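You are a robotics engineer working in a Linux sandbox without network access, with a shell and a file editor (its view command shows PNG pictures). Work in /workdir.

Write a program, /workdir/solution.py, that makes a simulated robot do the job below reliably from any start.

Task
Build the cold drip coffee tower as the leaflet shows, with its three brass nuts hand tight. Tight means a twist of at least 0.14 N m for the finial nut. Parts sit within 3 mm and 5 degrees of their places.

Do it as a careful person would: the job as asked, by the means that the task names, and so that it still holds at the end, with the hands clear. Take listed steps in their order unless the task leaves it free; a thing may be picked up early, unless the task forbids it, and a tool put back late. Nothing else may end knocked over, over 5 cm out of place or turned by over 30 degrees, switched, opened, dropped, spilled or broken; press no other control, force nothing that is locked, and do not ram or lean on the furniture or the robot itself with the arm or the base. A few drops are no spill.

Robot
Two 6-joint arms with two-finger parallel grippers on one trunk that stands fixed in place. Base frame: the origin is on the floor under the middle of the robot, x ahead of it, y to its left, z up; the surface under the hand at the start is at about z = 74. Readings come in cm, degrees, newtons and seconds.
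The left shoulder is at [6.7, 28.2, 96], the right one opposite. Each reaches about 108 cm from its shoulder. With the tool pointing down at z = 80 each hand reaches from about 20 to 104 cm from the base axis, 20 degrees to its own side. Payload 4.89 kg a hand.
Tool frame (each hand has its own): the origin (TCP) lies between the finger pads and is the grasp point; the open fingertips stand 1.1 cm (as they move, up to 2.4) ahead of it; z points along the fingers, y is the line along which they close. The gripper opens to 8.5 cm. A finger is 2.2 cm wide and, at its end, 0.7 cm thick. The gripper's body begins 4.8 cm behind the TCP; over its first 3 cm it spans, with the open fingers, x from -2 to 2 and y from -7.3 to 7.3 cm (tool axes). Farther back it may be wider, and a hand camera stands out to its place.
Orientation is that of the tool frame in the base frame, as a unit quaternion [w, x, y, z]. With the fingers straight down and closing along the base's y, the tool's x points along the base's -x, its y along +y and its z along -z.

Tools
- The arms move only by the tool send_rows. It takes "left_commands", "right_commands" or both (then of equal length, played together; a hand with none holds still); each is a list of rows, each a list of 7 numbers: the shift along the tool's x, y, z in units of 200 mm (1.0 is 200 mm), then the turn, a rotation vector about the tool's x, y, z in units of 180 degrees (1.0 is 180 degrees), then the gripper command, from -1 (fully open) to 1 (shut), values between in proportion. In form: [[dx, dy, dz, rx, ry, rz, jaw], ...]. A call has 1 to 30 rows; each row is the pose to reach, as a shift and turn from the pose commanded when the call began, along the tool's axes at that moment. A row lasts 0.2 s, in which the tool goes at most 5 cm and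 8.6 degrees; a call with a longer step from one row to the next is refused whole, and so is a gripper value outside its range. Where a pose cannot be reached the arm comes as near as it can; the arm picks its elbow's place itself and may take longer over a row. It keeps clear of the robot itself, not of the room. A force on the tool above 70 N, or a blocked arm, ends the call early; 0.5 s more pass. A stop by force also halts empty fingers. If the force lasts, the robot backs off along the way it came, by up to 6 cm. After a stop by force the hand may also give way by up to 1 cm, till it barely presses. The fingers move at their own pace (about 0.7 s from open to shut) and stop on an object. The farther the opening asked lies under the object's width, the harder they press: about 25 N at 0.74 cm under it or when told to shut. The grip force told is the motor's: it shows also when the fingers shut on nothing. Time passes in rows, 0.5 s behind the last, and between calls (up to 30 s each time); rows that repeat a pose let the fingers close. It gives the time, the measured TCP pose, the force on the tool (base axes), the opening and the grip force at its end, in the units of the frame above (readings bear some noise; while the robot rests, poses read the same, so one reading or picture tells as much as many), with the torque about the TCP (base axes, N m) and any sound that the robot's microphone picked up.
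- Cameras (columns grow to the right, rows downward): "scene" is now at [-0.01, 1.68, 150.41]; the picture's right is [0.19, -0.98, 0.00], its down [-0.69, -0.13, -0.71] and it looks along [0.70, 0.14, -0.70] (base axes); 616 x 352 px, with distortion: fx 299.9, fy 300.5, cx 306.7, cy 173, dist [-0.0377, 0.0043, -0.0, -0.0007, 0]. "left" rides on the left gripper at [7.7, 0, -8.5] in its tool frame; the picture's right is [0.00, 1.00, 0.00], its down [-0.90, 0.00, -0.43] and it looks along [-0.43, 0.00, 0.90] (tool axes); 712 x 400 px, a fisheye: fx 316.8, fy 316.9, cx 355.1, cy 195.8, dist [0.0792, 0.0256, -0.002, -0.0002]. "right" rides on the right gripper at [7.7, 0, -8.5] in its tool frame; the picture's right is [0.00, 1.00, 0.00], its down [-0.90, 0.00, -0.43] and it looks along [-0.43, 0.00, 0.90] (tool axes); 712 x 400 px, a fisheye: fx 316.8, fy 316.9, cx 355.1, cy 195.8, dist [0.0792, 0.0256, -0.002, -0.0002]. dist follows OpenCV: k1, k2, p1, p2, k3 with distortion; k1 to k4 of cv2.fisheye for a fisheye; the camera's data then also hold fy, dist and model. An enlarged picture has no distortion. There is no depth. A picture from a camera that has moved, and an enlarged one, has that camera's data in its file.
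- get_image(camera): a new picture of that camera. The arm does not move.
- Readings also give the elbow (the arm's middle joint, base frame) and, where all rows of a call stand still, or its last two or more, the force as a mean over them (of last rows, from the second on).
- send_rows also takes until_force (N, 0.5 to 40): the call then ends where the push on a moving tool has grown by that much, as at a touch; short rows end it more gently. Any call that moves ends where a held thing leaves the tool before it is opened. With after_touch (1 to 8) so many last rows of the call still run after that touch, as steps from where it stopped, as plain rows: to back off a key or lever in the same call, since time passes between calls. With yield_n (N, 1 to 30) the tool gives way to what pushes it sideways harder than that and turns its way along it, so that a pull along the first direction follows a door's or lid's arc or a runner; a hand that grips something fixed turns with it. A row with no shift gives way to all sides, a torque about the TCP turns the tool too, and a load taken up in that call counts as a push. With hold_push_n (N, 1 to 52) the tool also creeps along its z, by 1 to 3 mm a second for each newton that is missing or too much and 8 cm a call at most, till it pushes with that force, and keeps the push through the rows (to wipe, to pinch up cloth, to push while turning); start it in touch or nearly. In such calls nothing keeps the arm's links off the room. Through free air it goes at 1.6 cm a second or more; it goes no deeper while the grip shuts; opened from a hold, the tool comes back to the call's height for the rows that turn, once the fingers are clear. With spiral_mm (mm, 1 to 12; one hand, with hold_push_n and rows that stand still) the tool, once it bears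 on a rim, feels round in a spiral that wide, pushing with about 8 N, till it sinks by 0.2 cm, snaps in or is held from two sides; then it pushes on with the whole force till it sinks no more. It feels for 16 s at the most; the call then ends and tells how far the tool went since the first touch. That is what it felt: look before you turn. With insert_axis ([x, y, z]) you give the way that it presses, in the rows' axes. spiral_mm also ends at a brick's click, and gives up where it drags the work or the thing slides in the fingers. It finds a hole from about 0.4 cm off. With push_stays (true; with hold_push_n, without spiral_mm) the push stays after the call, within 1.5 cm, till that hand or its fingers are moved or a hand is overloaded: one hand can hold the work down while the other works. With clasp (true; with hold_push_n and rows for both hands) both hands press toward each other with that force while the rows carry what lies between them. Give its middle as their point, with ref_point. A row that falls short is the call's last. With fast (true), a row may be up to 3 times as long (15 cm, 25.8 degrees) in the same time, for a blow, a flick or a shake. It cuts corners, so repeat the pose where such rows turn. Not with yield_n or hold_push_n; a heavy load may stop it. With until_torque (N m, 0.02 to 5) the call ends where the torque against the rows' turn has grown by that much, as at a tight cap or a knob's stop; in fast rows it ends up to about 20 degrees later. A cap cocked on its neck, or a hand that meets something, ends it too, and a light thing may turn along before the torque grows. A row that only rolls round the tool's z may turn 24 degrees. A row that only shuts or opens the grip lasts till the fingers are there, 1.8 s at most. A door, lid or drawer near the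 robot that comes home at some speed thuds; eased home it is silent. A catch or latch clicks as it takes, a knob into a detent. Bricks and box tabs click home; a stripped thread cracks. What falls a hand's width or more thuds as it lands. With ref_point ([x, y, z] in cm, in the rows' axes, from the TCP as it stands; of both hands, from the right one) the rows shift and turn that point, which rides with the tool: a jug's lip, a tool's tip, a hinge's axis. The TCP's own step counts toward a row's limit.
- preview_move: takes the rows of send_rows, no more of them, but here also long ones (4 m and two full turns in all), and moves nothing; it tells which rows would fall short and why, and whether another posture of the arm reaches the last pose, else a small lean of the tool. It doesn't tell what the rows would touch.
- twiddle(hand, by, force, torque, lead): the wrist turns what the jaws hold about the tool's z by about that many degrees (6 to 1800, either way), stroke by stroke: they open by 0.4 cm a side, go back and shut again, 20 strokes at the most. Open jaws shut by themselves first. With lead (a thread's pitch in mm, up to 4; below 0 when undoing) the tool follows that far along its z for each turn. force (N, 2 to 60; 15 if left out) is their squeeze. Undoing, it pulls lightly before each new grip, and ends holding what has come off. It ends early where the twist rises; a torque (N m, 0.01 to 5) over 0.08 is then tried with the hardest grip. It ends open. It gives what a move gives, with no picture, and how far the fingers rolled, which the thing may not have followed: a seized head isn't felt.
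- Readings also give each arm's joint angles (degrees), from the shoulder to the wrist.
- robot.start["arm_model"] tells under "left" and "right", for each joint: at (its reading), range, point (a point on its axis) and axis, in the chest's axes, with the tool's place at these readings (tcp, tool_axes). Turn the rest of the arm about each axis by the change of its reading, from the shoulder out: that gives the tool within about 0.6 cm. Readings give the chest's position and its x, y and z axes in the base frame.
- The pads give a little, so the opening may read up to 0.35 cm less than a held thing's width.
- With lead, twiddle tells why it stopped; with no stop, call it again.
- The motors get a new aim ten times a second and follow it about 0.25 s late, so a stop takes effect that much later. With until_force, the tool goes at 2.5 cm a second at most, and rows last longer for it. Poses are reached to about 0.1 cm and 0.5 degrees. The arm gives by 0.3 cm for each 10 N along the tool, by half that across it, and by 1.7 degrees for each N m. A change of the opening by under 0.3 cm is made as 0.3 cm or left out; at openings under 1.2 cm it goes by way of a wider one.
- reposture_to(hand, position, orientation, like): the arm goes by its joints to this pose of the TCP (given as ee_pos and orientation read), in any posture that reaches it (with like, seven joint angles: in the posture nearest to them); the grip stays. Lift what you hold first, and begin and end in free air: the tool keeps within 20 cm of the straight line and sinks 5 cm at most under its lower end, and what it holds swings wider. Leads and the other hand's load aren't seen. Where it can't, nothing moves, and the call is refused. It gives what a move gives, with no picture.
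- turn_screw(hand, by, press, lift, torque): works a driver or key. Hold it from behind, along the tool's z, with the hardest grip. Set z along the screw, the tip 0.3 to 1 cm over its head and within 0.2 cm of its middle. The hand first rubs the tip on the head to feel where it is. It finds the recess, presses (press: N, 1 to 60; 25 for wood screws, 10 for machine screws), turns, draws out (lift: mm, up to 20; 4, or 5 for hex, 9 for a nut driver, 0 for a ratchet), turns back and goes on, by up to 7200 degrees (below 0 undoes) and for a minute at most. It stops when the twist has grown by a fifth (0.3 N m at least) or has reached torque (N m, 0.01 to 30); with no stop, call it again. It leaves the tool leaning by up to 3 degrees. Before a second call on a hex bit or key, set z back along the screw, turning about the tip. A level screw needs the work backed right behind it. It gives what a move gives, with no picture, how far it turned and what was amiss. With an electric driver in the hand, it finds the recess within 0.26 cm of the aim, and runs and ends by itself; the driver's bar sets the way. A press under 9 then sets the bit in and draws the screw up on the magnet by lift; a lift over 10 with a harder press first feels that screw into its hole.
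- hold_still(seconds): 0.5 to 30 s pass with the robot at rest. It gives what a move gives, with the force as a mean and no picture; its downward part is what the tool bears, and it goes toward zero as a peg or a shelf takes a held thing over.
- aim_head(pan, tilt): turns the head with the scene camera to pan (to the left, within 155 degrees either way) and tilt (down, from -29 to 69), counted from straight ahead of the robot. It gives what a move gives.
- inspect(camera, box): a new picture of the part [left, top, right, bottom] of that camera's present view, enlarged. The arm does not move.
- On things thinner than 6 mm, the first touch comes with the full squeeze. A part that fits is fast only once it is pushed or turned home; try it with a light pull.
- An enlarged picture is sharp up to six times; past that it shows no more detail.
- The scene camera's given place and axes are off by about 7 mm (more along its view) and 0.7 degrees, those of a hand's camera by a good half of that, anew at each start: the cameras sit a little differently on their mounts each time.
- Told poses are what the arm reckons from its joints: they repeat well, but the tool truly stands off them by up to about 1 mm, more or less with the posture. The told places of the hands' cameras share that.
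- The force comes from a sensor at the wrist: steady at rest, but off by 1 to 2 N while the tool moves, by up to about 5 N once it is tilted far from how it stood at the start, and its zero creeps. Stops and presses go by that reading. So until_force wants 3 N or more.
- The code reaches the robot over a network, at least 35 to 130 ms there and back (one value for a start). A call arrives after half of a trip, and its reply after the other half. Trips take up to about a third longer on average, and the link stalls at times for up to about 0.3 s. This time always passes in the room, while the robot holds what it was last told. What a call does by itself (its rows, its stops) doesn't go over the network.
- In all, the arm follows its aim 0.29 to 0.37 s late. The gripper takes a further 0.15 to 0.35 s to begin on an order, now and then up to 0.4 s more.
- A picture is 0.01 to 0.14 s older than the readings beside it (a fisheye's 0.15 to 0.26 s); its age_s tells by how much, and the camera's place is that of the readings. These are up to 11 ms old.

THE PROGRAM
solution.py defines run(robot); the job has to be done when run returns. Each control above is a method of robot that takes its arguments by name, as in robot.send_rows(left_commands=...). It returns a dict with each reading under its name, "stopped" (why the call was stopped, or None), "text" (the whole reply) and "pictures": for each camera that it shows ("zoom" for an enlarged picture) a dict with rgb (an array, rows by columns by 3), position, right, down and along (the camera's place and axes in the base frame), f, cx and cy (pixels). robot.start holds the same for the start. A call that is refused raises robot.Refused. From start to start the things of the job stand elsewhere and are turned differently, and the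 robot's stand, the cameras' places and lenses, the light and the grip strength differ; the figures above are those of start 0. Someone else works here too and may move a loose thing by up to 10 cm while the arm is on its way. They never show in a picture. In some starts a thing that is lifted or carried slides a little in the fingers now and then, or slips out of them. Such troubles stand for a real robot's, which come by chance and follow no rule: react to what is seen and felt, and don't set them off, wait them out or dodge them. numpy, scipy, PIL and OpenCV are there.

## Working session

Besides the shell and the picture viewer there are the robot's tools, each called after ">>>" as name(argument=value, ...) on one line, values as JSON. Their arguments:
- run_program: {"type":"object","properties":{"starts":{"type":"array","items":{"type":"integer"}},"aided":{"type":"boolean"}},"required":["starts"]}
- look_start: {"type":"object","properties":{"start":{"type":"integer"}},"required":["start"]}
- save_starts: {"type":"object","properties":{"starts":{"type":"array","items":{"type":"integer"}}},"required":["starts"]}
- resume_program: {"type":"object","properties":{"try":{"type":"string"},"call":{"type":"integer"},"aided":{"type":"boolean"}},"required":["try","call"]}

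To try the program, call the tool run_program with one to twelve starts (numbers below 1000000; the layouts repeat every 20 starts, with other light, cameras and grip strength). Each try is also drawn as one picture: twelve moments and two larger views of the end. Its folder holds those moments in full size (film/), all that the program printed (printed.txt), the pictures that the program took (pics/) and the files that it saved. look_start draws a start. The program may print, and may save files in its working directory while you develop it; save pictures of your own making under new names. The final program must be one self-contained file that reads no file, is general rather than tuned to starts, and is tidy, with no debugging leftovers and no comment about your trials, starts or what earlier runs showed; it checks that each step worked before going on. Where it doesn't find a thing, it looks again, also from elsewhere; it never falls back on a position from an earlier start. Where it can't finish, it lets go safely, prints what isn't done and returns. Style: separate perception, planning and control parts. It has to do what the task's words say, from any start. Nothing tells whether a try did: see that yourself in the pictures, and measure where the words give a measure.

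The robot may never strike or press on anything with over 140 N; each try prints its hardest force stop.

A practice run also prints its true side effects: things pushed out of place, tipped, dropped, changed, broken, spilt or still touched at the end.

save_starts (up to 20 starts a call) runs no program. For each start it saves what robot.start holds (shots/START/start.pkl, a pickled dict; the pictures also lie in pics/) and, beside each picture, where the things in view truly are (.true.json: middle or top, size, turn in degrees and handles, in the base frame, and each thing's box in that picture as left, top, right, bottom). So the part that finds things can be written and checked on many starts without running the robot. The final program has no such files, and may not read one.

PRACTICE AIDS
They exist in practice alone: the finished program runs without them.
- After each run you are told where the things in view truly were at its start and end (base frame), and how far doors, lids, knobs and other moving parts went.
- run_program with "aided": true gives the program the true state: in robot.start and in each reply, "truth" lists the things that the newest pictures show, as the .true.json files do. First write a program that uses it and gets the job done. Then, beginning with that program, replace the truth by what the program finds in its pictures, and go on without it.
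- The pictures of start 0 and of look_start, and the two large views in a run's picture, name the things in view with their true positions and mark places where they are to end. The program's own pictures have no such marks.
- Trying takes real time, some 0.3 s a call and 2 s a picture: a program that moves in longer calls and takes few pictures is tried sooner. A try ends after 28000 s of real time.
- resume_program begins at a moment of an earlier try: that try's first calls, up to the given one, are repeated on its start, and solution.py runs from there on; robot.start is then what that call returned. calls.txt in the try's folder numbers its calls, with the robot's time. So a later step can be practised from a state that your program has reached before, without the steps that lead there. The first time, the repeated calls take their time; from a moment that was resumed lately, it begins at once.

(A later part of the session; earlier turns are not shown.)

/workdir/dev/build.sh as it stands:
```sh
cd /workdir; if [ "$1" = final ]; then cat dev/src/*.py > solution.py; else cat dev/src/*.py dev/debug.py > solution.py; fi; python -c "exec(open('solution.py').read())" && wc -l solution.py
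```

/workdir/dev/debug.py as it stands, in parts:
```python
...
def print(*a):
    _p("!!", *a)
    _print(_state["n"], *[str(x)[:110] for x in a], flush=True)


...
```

View /tmp/a.png

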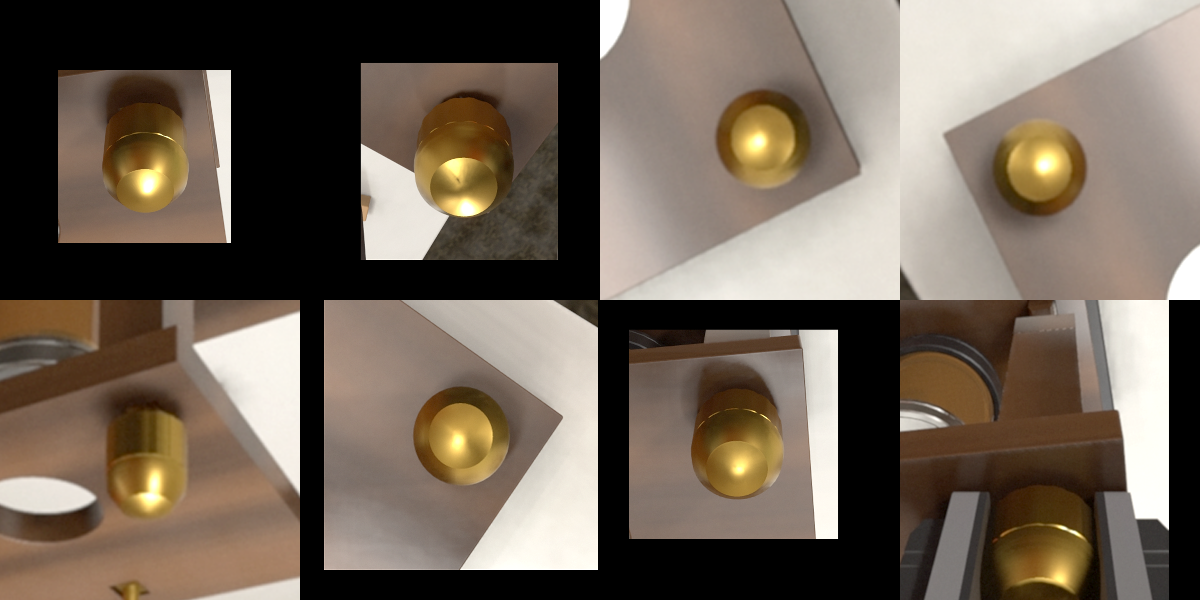

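```bash
cd /workdir; cat > solution.py <<'E'
def run(robot):
    print(robot.start["text"][:1500])
    for i in range(2):
        r = robot.send_rows(left_commands=[[0,0,0,0,0,0,1-2*1.1/8.5]])
        print(r["time_s"], r["left_width"], r["left_grasp_force"], r["left_ee_pos"], r["stopped"])
    robot.inspect(camera="left", box=[255, 150, 455, 400])
    r = robot.send_rows(left_commands=[[0,0,0,0,0,0,1-2*3.1/8.5]])
    print(r["time_s"], r["left_width"], r["left_grasp_force"], r["left_ee_pos"], r["stopped"])
    r = robot.send_rows(left_commands=[[0,0,0,0,0,0,1-2*1.1/8.5]])
    print(r["time_s"], r["left_width"], r["left_grasp_force"], r["left_ee_pos"], r["stopped"])
E
sed -n 1,200p runs/042_start69/debug.txt | grep -n "" | sed -n 150,200p | cut -c1-200
```

```text
150:   feel#254 free off [ 0.06  0.02 -0.03] F [-1.3 -0.3 -0.2] T [ 0.05 -0.19  0.  ]
151:   grip 4.10 -> 5.11 26N F [-1.  -0.1  0.4]
152:   carry#257 t=674.1 [95. -6. 82.] [88.  1. 82.] [ 88.   1. 100.] [ 73.  10. 100.]
153:   held#258 barrel slip [ 0.03 -0.05  0.01  0.01 -0.25 -0.02] score 0.62
154:   see#258 shelf* at [72.77 10.54 87.8 ] moved [ 0.02 -0.03  0.  ] rot [ 0.   -0.    0.04] score 0.81
155:   feel#260 free off [-0.01  0.    0.05] F [-0.5 -0.2 -0.8] T [ 0.04 -0.07  0.01]
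156:   feel#262 touch off [0.02 0.03 2.  ] F [-0.9  0.4  0.8] T [-0.07 -0.13 -0.03]
157:   proud -0.00 side [0.01 0.04]
158:   see#265 barrel* at [72.74 10.53 89.8 ] moved [-0.03 -0.   -0.  ] rot [-0.  0. -0.] score 0.71
159:[265 t=687 cpu=46] FIT spreader right pitch 0 from [ 65.34 -25.4   74.  ] to [72.77 10.54 94.88]
160:   see#267 spreader at [ 65.31 -25.33  74.  ] moved [-0.03  0.07  0.  ] rot [ 0. -0. -0.] score 0.96
161:   feel#269 free off [ 0.05 -0.03 -0.02] F [-0.5  0.5  0.7] T [-0.06 -0.07  0.03]
162:   grip 4.30 -> 5.40 27N F [-0.7  0.2  1. ]
163:   STOP 272 send_rows stopped in row 9 (right hand): the held thing left the tool; the commanded pose is now the measured one
164:   TEXT 272 heard: thud
165:!! Setback: the spreader slipped out of the fingers
166:   search spreader from [ 65.4  -25.31  91.13]
167:   strayed spreader [275, 279, 283] cpu=52 ['at [ 65.14 -19.41  74.85] tilt 0 score 0.31', 'at [ 65.34 -20.03  74.85] tilt 180 score 0.22', 'at [ 65.24 -20.09  74.85] tilt 180 score 0.22']
168:   see#286 spreader at [ 65.06 -19.49  74.  ] moved [-0.09 -0.08  0.  ] rot [-0. -0. -0.] score 0.94
169:[286 t=744 cpu=53] FIT spreader left pitch 0 from [ 65.06 -19.49  74.  ] to [72.77 10.54 94.88]
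170:   see#290 spreader at [ 65.06 -19.45  74.  ] moved [0.   0.04 0.  ] rot [-0. -0.  0.] score 0.92
171:   feel#292 free off [ 0.    0.01 -0.02] F [0.6 0.6 1.4] T [-0.07  0.09  0.01]
172:   grip 4.30 -> 5.32 27N F [0.5 0.5 1.4]
173:   carry#295 t=775.9 [ 65. -19.  84.] [71. -6. 84.] [ 71.  -6. 102.] [ 73.  11. 102.]
174:   held#296 spreader slip [-0.03  0.03 -0.02 -0.   -0.1   0.  ] score 0.78
175:   see#296 shelf* at [72.77 10.61 87.8 ] moved [0.   0.07 0.  ] rot [-0.   -0.   -0.42] score 0.93
176:   feel#298 free off [0.1  0.02 0.04] F [ 0.4  0.8 -0.1] T [-0.12  0.06  0.  ]
177:   feel#300 touch off [-0.03 -0.1   2.04] F [0.  1.3 1.7] T [-0.19  0.01  0.01]
178:   proud 0.04 side [-0.01 -0.09]
179:   see#303 spreader* at [72.72 10.51 94.88] moved [-0.06 -0.1   0.  ] rot [ 0. -0. -0.] score 0.96
180:[303 t=789 cpu=55] FIT studded column right pitch 0 from [ 79.13 -24.66  75.  ] to [68.41  6.14 89.  ]
181:   see#306 studded column at [ 79.13 -24.73  75.  ] moved [ 0.   -0.07  0.  ] rot [ 0.   -0.    0.75] score 0.90
182:   feel#308 free off [ 0.04 -0.   -0.03] F [-0.3  0.4  0.4] T [-0.06 -0.04  0.01]
183:   grip 0.90 -> 1.99 28N F [-0.4  0.3  0.3]
184:   carry#312 t=823.3 [ 79. -25. 100.] [ 71.   3. 100.] [ 71.   3. 105.] [ 68.   6. 105.]
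185:   held#313 studded column slip [ 0.03 -0.04 -0.01  0.22  0.33 -0.1 ] score 0.59
186:   see#313 shelf* at [72.82 10.62 87.8 ] moved [0.05 0.02 0.  ] rot [ 0.   -0.    0.41] score 0.72
187:   feel#315 free off [ 0.04  0.01 -0.02] F [-0.6 -0.1  0.5] T [-0.01 -0.1   0.02]
188:   feel#317 touch off [-0.05 -0.02  1.98] F [-0.7  0.4  0.9] T [-0.03 -0.07  0.01]
189:   proud -0.02 side [-0.03 -0.02]
190:   see#320 studded column* at [68.43  6.09 89.  ] moved [-0.06 -0.03 -0.  ] rot [ 0.   -0.    1.08] score 0.86
191:[320 t=838 cpu=56] FIT studded column right pitch 15 from [ 77.86 -14.34  75.  ] to [71.08 16.63 89.  ]
192:   see#322 studded column at [ 77.76 -14.44  75.  ] moved [-0.11 -0.1  -0.  ] rot [ 0.   -0.    1.58] score 0.90
193:   feel#324 free off [-0.05  0.01 -0.01] F [-0.9  0.1  0.4] T [-0.04 -0.15 -0.01]
194:   grip 0.90 -> 1.99 26N F [-0.6  0.3  0.1]
195:   carry#328 t=863.6 [ 78. -15.  90.] [78. -3. 90.] [ 78.  -3. 108.] [ 71.  16. 108.] [ 71.  16. 105.]
196:   held#329 studded column slip [ 0.1  -0.09  0.05  0.09 -0.44 -0.12] score 0.23
197:   see#329 shelf* at [72.85 10.59 87.8 ] moved [ 0.04 -0.04 -0.  ] rot [ 0.    0.   -0.07] score 0.99
198:   feel#331 touch off [-0.01  0.06  0.62] F [-0.9 -0.2  0.8] T [ 0.03 -0.14 -0.01]
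199:   proud 2.72 side [-0.    0.05]
200:   carry#333 t=873.5 [ 71.  16. 105.] [ 71.  16. 105.]
```

>>> resume_program(try="042_start75", call=398)

```text
start 75: the program ran to its end; ended at 1034 s after 5 calls; force stops 0; side effects: cd nut0 is still touched; picture: runs/043_start75/film.png
truly, at the start (base frame, cm): tower foot middle [86.7, 20.0, 75.7], turned -90.0 degrees; long column middle [90.0, -14.8, 82.2], turned -88.0 degrees; studded column middle [84.0, -14.9, 81.2], turned -88.0 degrees; long column middle [90.2, -19.9, 82.2], turned -88.0 degrees; studded column middle [84.2, -20.1, 81.2], turned -88.0 degrees; long column middle [90.3, -25.1, 82.2], turned -88.0 degrees; studded column middle [84.3, -25.3, 81.2], turned -88.0 degrees; tower shelf middle [73.8, 39.4, 76.0], turned 81.0 degrees; tower shelf middle [97.5, 37.0, 76.0], turned -89.0 degrees; carafe middle [92.3, 52.1, 78.0], turned -89.0 degrees; carafe funnel middle [89.2, 61.9, 75.0], turned 163.0 degrees; filter holder middle [70.7, 60.5, 75.5], turned -36.0 degrees; filter disc middle [73.4, -29.5, 75.1], turned -134.0 degrees; amber grounds barrel middle [103.6, -18.0, 76.9], turned -123.0 degrees; drip spreader middle [71.9, -15.7, 74.8], turned 114.0 degrees; drip valve middle [68.6, 8.2, 75.7], turned -143.0 degrees
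truly, at the end (base frame, cm): tower foot middle [75.0, 8.9, 75.7], turned -94.0 degrees; long column middle [80.5, 8.5, 83.3], turned -96.0 degrees; studded column middle [71.4, 4.8, 95.5], turned -95.0 degrees; long column middle [71.6, 14.8, 83.3], turned -96.0 degrees; studded column middle [72.9, 15.5, 95.5], turned -95.0 degrees; long column middle [70.6, 4.0, 83.3], turned -95.0 degrees; studded column middle [81.5, 8.9, 95.4], turned -96.0 degrees; tower shelf middle [76.0, 9.0, 88.5], turned -96.0 degrees; tower shelf middle [77.4, 9.9, 100.0], turned -99.0 degrees; carafe middle [74.0, 9.0, 80.0], turned -123.0 degrees; carafe funnel middle [74.1, 9.0, 84.1], turned 129.0 degrees; filter holder middle [74.4, 9.2, 89.1], turned -72.0 degrees; filter disc middle [74.4, 9.1, 90.6], turned -100.0 degrees; amber grounds barrel middle [74.5, 9.2, 92.8], turned -112.0 degrees; drip spreader middle [74.4, 9.2, 95.8], turned 129.0 degrees; drip valve middle [83.3, -6.8, 75.7], turned -122.0 degrees
time_s: 1030.0
left_ee_pos: [71.33, 14.82, 103.28]
left_orientation: [0.002, 0.858, -0.513, 0.001]
left_contact_force: [-0.3, 0.0, 0.2]
left_mean force: [-0.62, 0.03, -0.11]
left_ft_torque: [-0.05, 0.0, -0.02]
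left_width: 1.05
left_grasp_force: 0.1
left_joint angles: [11.6, 29.0, 0.0, 69.3, 98.4, 89.8, 129.8]
left_elbow: [26.1, 37.2, 133.22]
right_ee_pos: [45.23, -50.12, 109.94]
right_orientation: [-0.003, -0.002, 1.0, 0.002]
right_contact_force: [0.0, -0.4, 1.1]
right_mean force: [0.13, -0.44, 1.1]
right_ft_torque: [0.05, 0.0, -0.03]
right_width: 2.88
right_grasp_force: 0.1
right_joint angles: [-31.2, -15.2, 0.0, 109.3, 93.7, 90.0, -31.5]
right_elbow: [-3.2, -35.57, 136.99]
left joints allow a turn about the tool's z of: [300.0, -40.0]
chest position: [0.0, 0.0, 96.02]
chest axes: [[1.0, 0.0, 0.0], [0.0, 1.0, 0.0], [0.0, 0.0, 1.0]]
head pan, tilt: [8.3, 41.5]
1030.9 1.05 0.1 [71.33, 14.82, 103.27] None
1031.8 1.05 0.0 [71.33, 14.82, 103.27] None
1033.1 3.13 0.0 [71.38, 14.82, 103.25] None
1034.4 1.07 0.0 [71.37, 14.81, 103.27] None
```

```bash
cd /workdir; ls runs/043_start75/pics | tail -12; bash dev/build.sh
```

```text
451_zoom.json
451_zoom.png
2642 solution.py
```

View /workdir/runs/043_start75/pics/451_zoom.png

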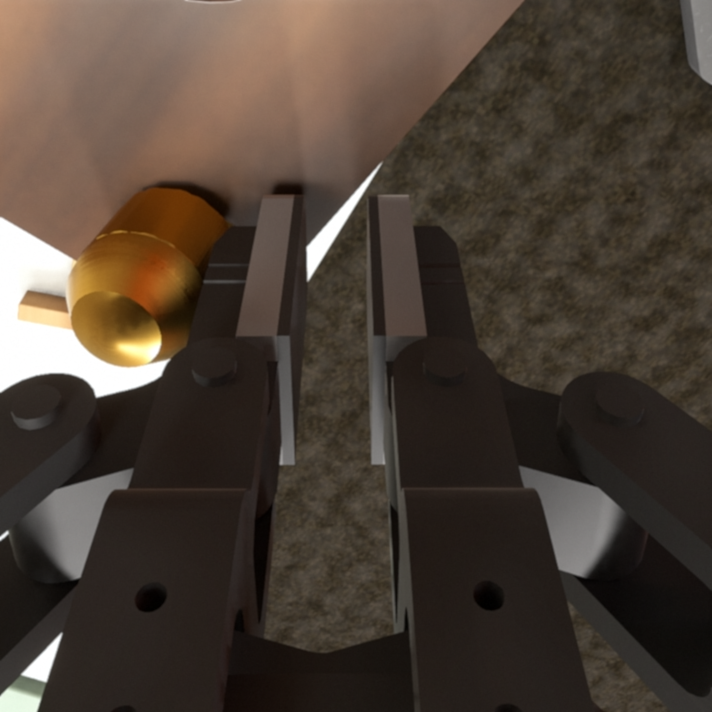

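View /workdir/runs/043_start75/film.png

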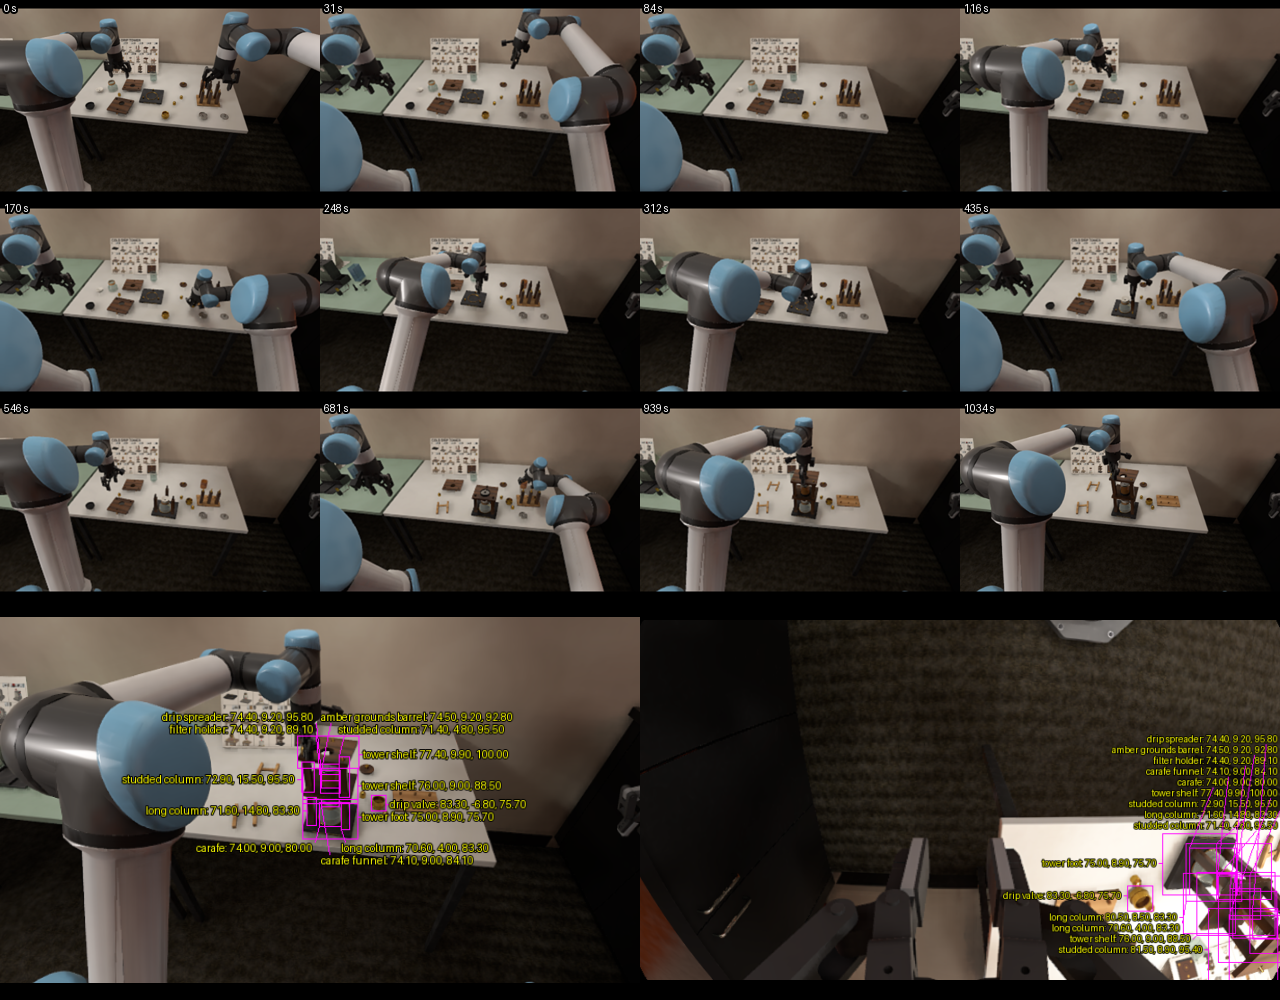

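```bash
cd /workdir; cat dev/src/45_room.py; sed -n 200,330p runs/042_start69/debug.txt | cut -c1-260
```

```text
HOMES = {"left": shift(45, 50, 110) @ pointing_down(), "right": shift(45, -50, 110) @ pointing_down()}
CEILING = TABLE_Z + 60
BLOCKED = 1e6


class Room:
    """All that an arm has to keep clear of, and the tool poses at which picking or placing has failed."""

    def __init__(self, arms):
        self.arms, self.things, self.table, self.back, self.failures = arms, [], None, None, []
        self.ys = np.arange(-80.0, 100.0)

    def furnish(self, things, table):
        self.things = [part for thing in things for part in parts_of(thing)]
        self.table, self.back = table, np.full(len(self.ys), 98.0)
        for thing in things:
            self.extend_to(thing)

    def extend_to(self, thing):
        """Behind the farthest parts stands the leaflet; that side counts as a slope."""
        x, y, _ = thing.outline().T
        aside = np.maximum(np.maximum(y.min() - self.ys, self.ys - y.max()) - 6, 0)
        self.back = np.maximum(self.back, x.max() + 2.5 - aside)

    def of_kind(self, kind, built_in=False):
        return [thing for thing in self.things if thing.kind == kind and thing.built_in == built_in]

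    @property
    def foot(self):
        return next(thing for thing in self.things if thing.kind == "foot")

    def tower(self):
        return [thing for thing in self.things if thing.built_in or thing.kind == "foot"]

    def move_tower(self, pose):
        """Notes that the foot stands in this pose now, with all that is built on it."""
        change = pose @ inverse(self.foot.pose)
        for thing in self.tower():
            thing.pose = change @ thing.pose

    def loose_parts(self):
        return [thing for thing in self.things if not thing.built_in and thing.kind not in ("foot", "rack")]

    def imagined(self, without=(), added=()):
        room = copy.copy(self)
        room.things = [thing for thing in self.things if thing not in without] + list(added)
        return room

    def gaps(self, hand, tools, opening, carried=None, target=None):
        """The free room round each sphere of an arm, its hand and the points that it carries."""
        arm, other = self.arms[hand], HANDS[hand == "left"]
        local = hand_spheres(opening)
        if carried is not None:
            local = np.r_[local, np.c_[carried, np.full(len(carried), 0.1)]]
        links = arm.link_points(arm.angles(tools))
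        points = np.concatenate([carry(tools, local[:, :3]), links], -2)
        radii = np.r_[local[:, 3], np.full(links.shape[-2], Arm.RADIUS)]
        x, y, z = np.moveaxis(points - UP * TABLE_Z, -1, 0)
        gaps = np.minimum(z, 0.87 * (np.interp(y, self.ys, self.back) + 0.55 * z - x))
        gaps = np.minimum(gaps, self.table.gaps(points))
        for centre in self.arms[other].link_points(self.arms[other].angles(HOMES[other]))[4::2]:
            gaps = np.minimum(gaps, np.linalg.norm(points - centre, axis=-1) - Arm.RADIUS - 4)
        for thing in self.things:
            bulk = math.hypot(radius_of(thing.kind), height_of(thing.kind) / 2)
            near = np.linalg.norm(points - thing.middle, axis=-1) < bulk + radii + 4
            if near.any():
                doubt = 0 if thing.built_in or thing is target else 0.3
                gaps[near] = np.minimum(gaps[near], thing.gaps(points[near]) - doubt)
        return gaps - radii

    def effort(self, hand, tools, opening, target=None):
        """A cost for each row of tool poses; infinite if one is out of reach or touches something."""
        angles = self.arms[hand].angles(tools)
        possible = self.arms[hand].allows(angles).all(-1)
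        costs = np.full(possible.shape, np.inf)
        if possible.any():
            gaps = self.gaps(hand, tools[possible], opening, target=target).min(1)
            heading, _, elbow, _, swing, roll = np.moveaxis(np.abs(angles[possible]).max(1), -1, 0)
            strain = (heading / 60) ** 2 + (swing / 45) ** 2 + (roll / 170) ** 2
            strain += np.maximum(35 - angles[possible][..., 2].min(1), 0) / 10
            tight = (np.maximum(1.6 - gaps, 0) ** 2).sum(1) * 0.4
            costs[possible] = np.where(gaps.min(1) > 0.08, strain + tight, np.inf)
        return costs + 4 * sum(alike(tools[:, 0], failure) for failure in self.failures)

    def route(self, hand, start, goal, opening, carried=None):
        """Legs of tool poses, plumb and level by turns, that lead from start to goal; None if all are blocked.

        A load is carried low, and an empty hand passes above the loose parts.
        """
        arm, ends = self.arms[hand], (start[2, 3], goal[2, 3])
        heights = np.unique(np.r_[np.arange(min(ends), CEILING, 2.0), ends])
        grid, (first, last) = arm.at_heights(arm.sweep(start, goal), heights), np.searchsorted(heights, ends)
        grid[0, first], grid[-1, last] = start, goal
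        gaps = self.gaps(hand, grid, opening, carried)
        least = np.minimum(np.minimum(gaps[0, first], gaps[-1, last]), 0.1) - 0.05
        nearness = np.where((gaps > least).all(-1), 3 * (np.maximum(2.5 - gaps, 0) ** 2).sum(-1), BLOCKED)
        above = heights - TABLE_Z
        habit = 0.5 * np.maximum(14 - above, 0) if carried is None else 0.15 * above
        across = cumulative_trapezoid(1 + 3 * nearness + habit, axis=0, initial=0)
        upward = cumulative_trapezoid(1 + nearness, heights / 2, axis=1, initial=0)
        # The way is level at one height up to some step, and at a second height from there on.
        k, a, b = np.ix_(*(range(size) for size in (len(grid), len(heights), len(heights))))
        costs = (abs(upward[0, a] - upward[0, first]) + across[k, a] + abs(upward[k, b] - upward[k, a])
                 + across[-1, b] - across[k, b] + abs(upward[-1, last] - upward[-1, b])
                 + 3 * (a != first) + 6 * (a != b) + 3 * (b != last) + 1e-4 * k)
        if not costs.min() < BLOCKED / 100:
            return None
        k, a, b = np.unravel_index(costs.argmin(), costs.shape)
        corners = [(0, first), (0, a), (k, a), (k, b), (len(grid) - 1, b), (len(grid) - 1, last)]
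        return [grid[from_to(here[0], there[0]), from_to(here[1], there[1])]
                for here, there in zip(corners, corners[1:]) if here != there]

    def outlooks(self, hand, points, distance, screens=NO_SCREENS):
        """Free tool poses from which a hand's camera sees some points past its open fingers."""
        stand_off = turn(y=-12) @ shift(z=-distance) @ turn(y=12) @ shift(*-CAMERA_PLACE)
        tools = np.array([shift(*points.mean(0)) @ pointing_down(yaw, pitch) @ stand_off
                          for pitch in (-12, 8, 28, 45) for yaw in range(0, 360, 30)])
        tools = tools[carry(tools, hand_spheres(WIDE_OPEN)[:, :3])[..., 2].min(1) > TABLE_Z + 12]
        return [tool for tool in tools if self.is_free(hand, tool)
                and hidden(points, place_of(tool @ shift(*CAMERA_PLACE)), screens).mean() < 0.5]

    def is_free(self, hand, tool):
        return self.arms[hand].reaches(tool) and self.gaps(hand, tool[None], WIDE_OPEN).min() > 2.5


def diverse(tools, count):
    """So many of the tool poses, turned as differently as can be."""
    chosen, tools = tools[:1], np.array(tools)
    while len(chosen) < min(count, len(tools)):
        nearness = np.max([np.einsum("nij,ij->n", tools[:, :3, :3], tool[:3, :3]) for tool in chosen], 0)
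        chosen.append(tools[nearness.argmin()])
    return chosen
   carry#333 t=873.5 [ 71.  16. 105.] [ 71.  16. 105.]
   held#334 studded column slip [ 0.08 -0.08  0.04  0.06 -0.48 -0.07] score 0.26
   see#334 shelf* at [72.82 10.56 87.8 ] moved [-0.03 -0.03 -0.  ] rot [0.   0.   0.01] score 0.98
   feel#336 free off [ 0.05 -0.02 -0.  ] F [-1.8  0.2 -0.4] T [-0.08 -0.16 -0.03]
   feel#338 touch off [-0.07 -0.04  3.25] F [-1.1 -0.4  0.2] T [-0.09 -0.17 -0.03]
   proud 1.25 side [-0.09 -0.02]
   feel#340 touch off [-0.03  0.02  3.28] F [-1.4 -0.2  0.9] T [-0.06 -0.04 -0.03]
   peck 1.28 at [71.15 16.6  90.28]
   feel#342 touch off [ 0.03 -0.04  3.28] F [-1.3 -0.4  0.9] T [-0.09 -0.08 -0.02]
   peck 1.28 at [71.16 16.63 90.28]
   feel#344 touch off [0.05 0.06 3.29] F [-1.  -0.3  0.8] T [-0.12 -0.06 -0.01]
   peck 1.29 at [71.17 16.7  90.29]
   feel#346 touch off [-0.02 -0.03  3.24] F [-0.3  0.2  0.6] T [-0.02 -0.05 -0.01]
   peck 1.24 at [70.96 16.52 90.24]
   feel#348 touch off [0.01 0.03 3.26] F [-0.3  0.1  0.9] T [-0.07 -0.04  0.  ]
   peck 1.26 at [71.03 16.53 90.26]
   feel#350 touch off [-0.09  0.01  3.23] F [-1.1  0.1  0.7] T [-0.04 -0.11 -0.01]
   peck 1.23 at [71.04 16.51 90.23]
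   feel#352 touch off [-0.    0.    3.29] F [-1.7 -0.2  0.5] T [-0.03 -0.1  -0.04]
   peck 1.29 at [71.31 16.53 90.29]
   feel#354 touch off [ 0.01 -0.    3.32] F [-1.1 -1.1  0.5] T [-0.01 -0.1   0.  ]
   peck 1.32 at [71.29 16.69 90.32]
   feel#356 touch off [-0.05  0.    3.27] F [-0.8 -0.1  0.8] T [-0.16 -0.06  0.01]
   peck 1.27 at [71.12 16.76 90.27]
   feel#358 touch off [ 0.05 -0.05  3.26] F [-1.2 -0.6  0.2] T [-0.05 -0.13 -0.01]
   peck 1.26 at [71.03 16.7  90.26]
   feel#360 touch off [ 0.04 -0.04  3.28] F [-0.8  0.   0.7] T [-0.12 -0.12 -0.02]
   peck 1.28 at [70.99 16.62 90.28]
   feel#362 touch off [0.01 0.02 3.27] F [-0.3 -0.7  0.1] T [-0.03 -0.14 -0.02]
   peck 1.27 at [70.9  16.62 90.27]
   feel#364 touch off [-0.05  0.05  3.25] F [-1.   0.   0.6] T [ 0.02 -0.2  -0.03]
   peck 1.25 at [70.89 16.53 90.25]
   feel#366 touch off [-0.03  0.01  3.26] F [-1.2  0.4  0.9] T [ 0.09 -0.14  0.  ]
   peck 1.26 at [71.02 16.36 90.26]
   feel#368 touch off [0.01 0.01 3.24] F [-1.3  1.   1.2] T [-0.04 -0.12 -0.03]
   peck 1.24 at [71.11 16.35 90.24]
   feel#370 touch off [-0.03 -0.06  3.3 ] F [-1.4  0.5  1.1] T [-0.06 -0.07 -0.01]
   peck 1.30 at [71.28 16.38 90.3 ]
   carry#372 t=964.5 [ 71.  16. 105.] [ 71.  16. 105.]
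   held#373 studded column slip [ 0.32 -0.07  1.42  0.06  0.28 -0.08] score 0.49
   see#373 shelf* at [72.84 10.58 87.8 ] moved [ 0.01  0.02 -0.  ] rot [ 0.   -0.   -0.53] score 0.98
   feel#375 free off [ 0.02  0.   -0.01] F [-0.4  0.4 -0.2] T [-0.07 -0.07  0.  ]
   feel#377 touch off [-0.06 -0.08  1.87] F [-1.  -0.5  0.6] T [ 0.03 -0.05  0.01]
   proud -0.13 side [-0.07 -0.07]
   see#380 studded column* at [71.07 16.64 89.  ] moved [-0.1   0.04  0.  ] rot [-0.  -0.   0.6] score 0.88
[380 t=979 cpu=58] FIT studded column right pitch 15 from [ 78.5 -19.5  75. ] to [78.89  9.02 89.  ]
   see#382 studded column at [ 78.47 -19.58  75.  ] moved [-0.03 -0.07 -0.  ] rot [-0.   -0.    1.29] score 0.86
   feel#384 free off [ 0.01 -0.02  0.  ] F [-0.7  0.6 -0.2] T [-0.08 -0.12 -0.02]
   grip 0.90 -> 1.99 26N F [-1.   0.7  0.2]
   STOP 387 send_rows stopped in row 11 (right hand): the held thing left the tool; the commanded pose is now the measured one
!! Setback: the studded column slipped out of the fingers
   search studded column from [83.15 -6.   81.56]
   strayed studded column [390, 394, 397] cpu=75 ['at [79.52  7.48 90.  ] tilt 90 score 0.13']
   see#401 studded column at [77.79  2.22 90.  ] moved [-0.24  0.76  0.  ] rot [ 0.    0.   -0.46] score 0.34
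   see#405 studded column at [77.88  2.58 90.  ] moved [-0.14  1.11  0.  ] rot [-0.   -0.   -0.49] score 0.41
   strayed studded column [390, 394, 397, 409, 413, 416] cpu=113 ['at [79.42  7.58 90.  ] tilt 90 score 0.15', 'at [78.9   7.96 89.49] tilt 81~ score 0.04']
   see#419 studded column at [77.59  2.27 88.48] moved [ 0.21  0.23 -0.  ] rot [0.05 0.28 1.41] score 0.25
   see#423 studded column at [77.47  2.26 88.51] moved [0.09 0.22 0.02] rot [-0.1   0.11  0.32] score 0.21
   strayed studded column [426, 430, 433] cpu=145 ['at [71.52 32.81 75.  ] tilt 90 score 0.26', 'at [69.12 10.75 80.26] tilt 94~ score 0.22', 'at [71.22 31.29 76.99] tilt 116~ score 0.18']
   see#436 studded column at [65.56 33.83 75.  ] moved [ 0.16  0.06 -0.  ] rot [0.   0.   6.81] score 0.25
   see#440 studded column at [66.37 33.35 75.  ] moved [ 0.97 -0.42 -0.  ] rot [-0.   -0.    5.74] score 0.17
   see#444 studded column at [70.34 17.29 80.66] moved [-0.19  0.51  0.02] rot [-0.28  0.1  10.03] score 0.23
   see#447 studded column at [70.94 16.74 80.61] moved [ 0.42 -0.03 -0.03] rot [-0.29  0.12 -9.41] score 0.28
   see#451 studded column at [65.87 31.64 79.67] moved [0.23 0.66 0.  ] rot [ 0.5  -0.02 -6.38] score 0.16
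   see#455 studded column at [65.95 32.86 79.67] moved [ 0.31  1.88 -0.  ] rot [-0.48  0.06 -9.88] score 0.23
   strayed studded column [426, 430, 433, 460, 464, 467] cpu=204 ['at [71.72 32.69 75.  ] tilt 90 score 0.27', 'at [71.74 32.36 75.53] tilt 90~ score 0.23', 'at [69.56 31.89 77.48] tilt 90 score 0.21']
   see#472 studded column at [65.63 33.46 75.51] moved [-0.02 -0.02  0.  ] rot [ 0.11 -0.03 -0.01] score 0.36
   see#476 studded column at [65.58 33.46 75.47] moved [-0.07 -0.02 -0.04] rot [ 1.32 -0.65  0.35] score 0.36
   see#480 studded column at [63.16 33.98 77.48] moved [-0.28  1.12 -0.  ] rot [ 0.    0.   -1.51] score 0.37
   see#484 studded column at [63.73 33.33 77.48] moved [0.29 0.47 0.  ] rot [ 0.    0.   -0.95] score 0.40
   see#488 studded column at [63.24 33.95 77.48] moved [0.64 0.68 0.  ] rot [ 0.   -0.    0.53] score 0.36
   see#492 studded column at [63.14 33.77 77.48] moved [ 0.54  0.5  -0.  ] rot [ 0.   -0.    0.63] score 0.24
   strayed studded column [495, 499, 502, 506, 509, 513] cpu=249 ['at [70.13 13.42 88.93] tilt 123~ score 0.42', 'at [69.13  8.38 92.79] tilt 58~ score 0.38', 'at [69.3 13.  90. ] tilt 90 score 0.33']
   see#517 studded column at [73.7  16.03 92.26] moved [-0.95 -0.01 -0.01] rot [-0.45  0.02  6.46] score 0.15
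   see#521 studded column at [73.6  15.52 92.3 ] moved [-1.05 -0.52  0.03] rot [-0.07 -0.48  3.97] score 0.22
   see#524 studded column at [72.95  6.34 89.49] moved [-0.61  0.76  0.01] rot [ 0.11 -0.14  4.85] score 0.13
   see#528 studded column at [72.83  6.52 89.49] moved [-0.74  0.94  0.01] rot [ 0.13 -0.15  8.71] score 0.16
   see#532 studded column at [74.73 16.26 90.  ] moved [ 0.06  0.16 -0.  ] rot [0.   0.   3.55] score 0.16
   see#536 studded column at [74.44 17.54 90.  ] moved [-0.23  1.44  0.  ] rot [-0.   -0.    9.13] score 0.20
   strayed studded column [540, 544, 548, 552] cpu=279 ['at [70.97 33.17 77.44] tilt 98~ score 0.25', 'at [66.7  44.38 75.  ] tilt 90 score 0.21', 'at [73.76 43.3  75.  ] tilt 90 score 0.21']
   see#555 studded column at [64.77 34.14 78.35] moved [-0.29 -0.67  0.  ] rot [ 0.13 -0.04  4.46] score 0.29
   see#559 studded column at [64.79 33.7  78.36] moved [-0.26 -1.11  0.01] rot [0.04 0.16 7.27] score 0.24
   see#563 studded column at [72.59 43.3  75.  ] moved [-0.22 -0.    0.  ] rot [-0.    0.   -1.35] score 0.27
   see#567 studded column at [72.4  42.87 75.  ] moved [-0.41 -0.44  0.  ] rot [ 0.    0.   -0.52] score 0.22
   see#571 studded column at [67.66 44.37 75.  ] moved [ 0.01 -0.01 -0.  ] rot [ 0.    0.   -0.46] score 0.61
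[571 t=1602 cpu=281] PARK shelf left pitch 0 from [69.64 39.94 75.28] to [85.6 58.  74. ]
   see#573 shelf at [69.64 39.94 75.41] moved [0.   0.01 0.12] rot [-0.28  0.17 -0.02] score 0.95
   feel#575 free off [ 0.1  -0.01  0.13] F [0.5 2.2 0.8] T [-0.3   0.05  0.03]
   grip 5.20 -> 6.19 26N F [0.7 1.5 1.6]
   carry#579 t=1628.4 [69. 35. 83.] [86. 63. 83.] [86. 63. 80.]
   held#580 shelf slip [-0.01  0.04  0.1   0.07  0.81  0.94] score 0.75
   feel#582 free off [ 0.   -0.04  0.02] F [ 1.1  1.6 -0.7] T [-0.17  0.13  0.02]
   feel#584 touch off [0.02 0.04 2.  ] F [0.6 1.2 0.9] T [-0.1   0.03  0.03]
   proud 0.01 side [0.   0.04]
   see#587 shelf at [85.59 58.06 74.  ] moved [-0.01  0.06 -0.  ] rot [-0.1  -0.19 -0.11] score 0.79
[587 t=1640 cpu=281] PARK studded column left pitch -52 from [67.66 44.37 75.  ] to [71.2 48.4 74. ]
   see#589 studded column at [68.17 43.08 75.  ] moved [ 0.51 -1.29  0.  ] rot [0.   0.   9.08] score 0.19
!! Setback: the studded column isn't where it should be
   search studded column from [67.66 44.37 75.  ]
   strayed studded column [593, 597, 601] cpu=293 ['at [89.11 53.42 78.19] tilt 69~ score 0.57', 'at [89.3  53.16 77.79] tilt 70~ score 0.56', 'at [87.92 53.82 76.2 ] tilt 90 score 0.30']
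   see#605 studded column at [83.61 54.38 75.97] moved [ 0.29  0.73 -0.01] rot [-0.   -0.07  2.4 ] score 0.25
   see#609 studded column at [83.55 53.16 76.  ] moved [ 0.23 -0.5   0.01] rot [-0.52  0.15  2.79] score 0.23
   see#613 studded column at [83.6  52.44 75.71] moved [ 0.1  -1.49 -0.  ] rot [-0.12 -0.    7.14] score 0.20
   see#617 studded column at [83.45 53.72 75.7 ] moved [-0.06 -0.21 -0.01] rot [-0.12  0.03  7.14] score 0.18
   see#621 studded column at [81.56 54.22 76.2 ] moved [-0.16  0.4  -0.  ] rot [-0.  -0.  -0.2] score 0.34
   see#625 studded column at [81.57 53.61 76.2 ] moved [-0.15 -0.2   0.  ] rot [ 0.   -0.   -0.16] score 0.38
   TEXT 634 right hand out of reach, approached as far as the arm can: row 20 (row 20: the arm would meet the other arm; short by 0.4 cm and 1.0 degrees)
   follow#634 miss [ -5.89  -4.01   5.92  -8.27  15.03 -27.25]
   strayed studded column [593, 597, 601, 630, 633, 636] cpu=318 ['at [84.61 53.93 75.15] tilt 89~ score 0.24', 'at [86.94 53.26 76.2 ] tilt 90 score 0.22', 'at [84.48 53.26 76.2 ] tilt 90 score 0.21']
   see#641 studded column at [79.23 54.43 75.01] moved [0.82 0.45 0.01] rot [-0.01  0.06  0.3 ] score 0.31
   see#645 studded column at [78.81 53.77 74.99] moved [ 0.4  -0.21 -0.01] rot [-0.05 -0.02  0.16] score 0.24
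   see#649 studded column at [80.35 54.17 76.2 ] moved [-0.4   0.91  0.  ] rot [ 0.   -0.   -0.16] score 0.34
   see#653 studded column at [80.43 53.51 76.2 ] moved [-0.31  0.25  0.  ] rot [ 0.   -0.    0.44] score 0.31
   see#657 studded column at [79.17 54.17 76.2 ] moved [ 0.89  0.81 -0.  ] rot [-0.   -0.    0.83] score 0.35
   see#661 studded column at [79.14 53.51 76.2 ] moved [0.86 0.14 0.  ] rot [ 0.   -0.    1.14] score 0.28
   strayed studded column [664, 668, 671] cpu=337 ['at [69.15 10.34 79.92] tilt 96~ score 0.22', 'at [67.49 12.08 77.  ] tilt 90 score 0.15']
   see#675 studded column at [70.75 15.9  80.56] moved [ 0.15 -0.43 -0.02] rot [-0.07  0.05  8.71] score 0.19
   see#678 studded column at [70.74 16.24 80.58] moved [ 0.14 -0.09  0.01] rot [-0.08 -0.02 -9.26] score 0.24
   see#681 studded column at [67.62 18.59 77.  ] moved [-1.26  0.47 -0.  ] rot [-0.   -0.    2.35] score 0.23
   see#684 studded column at [68.52 18.12 77.  ] moved [-0.36  0.    0.  ] rot [-0.   -0.   -1.12] score 0.32
   strayed studded column [664, 668, 671, 688, 692, 695] cpu=372 []
   strayed studded column [700, 704, 707, 711, 714, 718] cpu=408 ['at [73.92  3.82 91.56] tilt 114~ score 0.40', 'at [69.27  8.24 93.19] tilt 58~ score 0.37', 'at [68.25 11.81 92.79] tilt 83~ score 0.36']
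   see#722 studded column at [79.24  2.91 94.05] moved [-0.19  0.48 -0.  ] rot [-0.12  0.06  1.75] score 0.31
   see#726 studded column at [78.63  2.9  94.06] moved [-0.79  0.46  0.  ] rot [ 0.15 -0.02  0.11] score 0.33
   see#730 studded column at [73.81  6.43 89.88] moved [0.11 0.99 0.  ] rot [ 0.34 -0.14  9.55] score 0.09
   see#734 studded column at [72.87  6.52 89.9 ] moved [-0.84  1.09  0.03] rot [ 0.06 -0.28  8.85] score 0.14
   see#738 studded column at [73.72 14.99 92.01] moved [ 0.43 -0.32  0.01] rot [-0.18 -0.16 -8.59] score 0.18
   see#742 studded column at [73.25 14.75 92.04] moved [-0.05 -0.57  0.04] rot [-0.15 -0.45 -7.11] score 0.23
   strayed studded column [747, 751, 755, 759] cpu=428 ['at [84.98 54.14 76.2 ] tilt 90 score 0.27', 'at [82.52 54.04 75.  ] tilt 90 score 0.25', 'at [84.89 54.01 76.35] tilt 96~ score 0.25']
   see#762 studded column at [79.19 54.25 76.2 ] moved [ 0.41  0.11 -0.  ] rot [-0.   -0.   -0.19] score 0.39
   see#766 studded column at [79.19 54.2  76.2 ] moved [0.41 0.06 0.  ] rot [ 0.   -0.   -0.24] score 0.38
```

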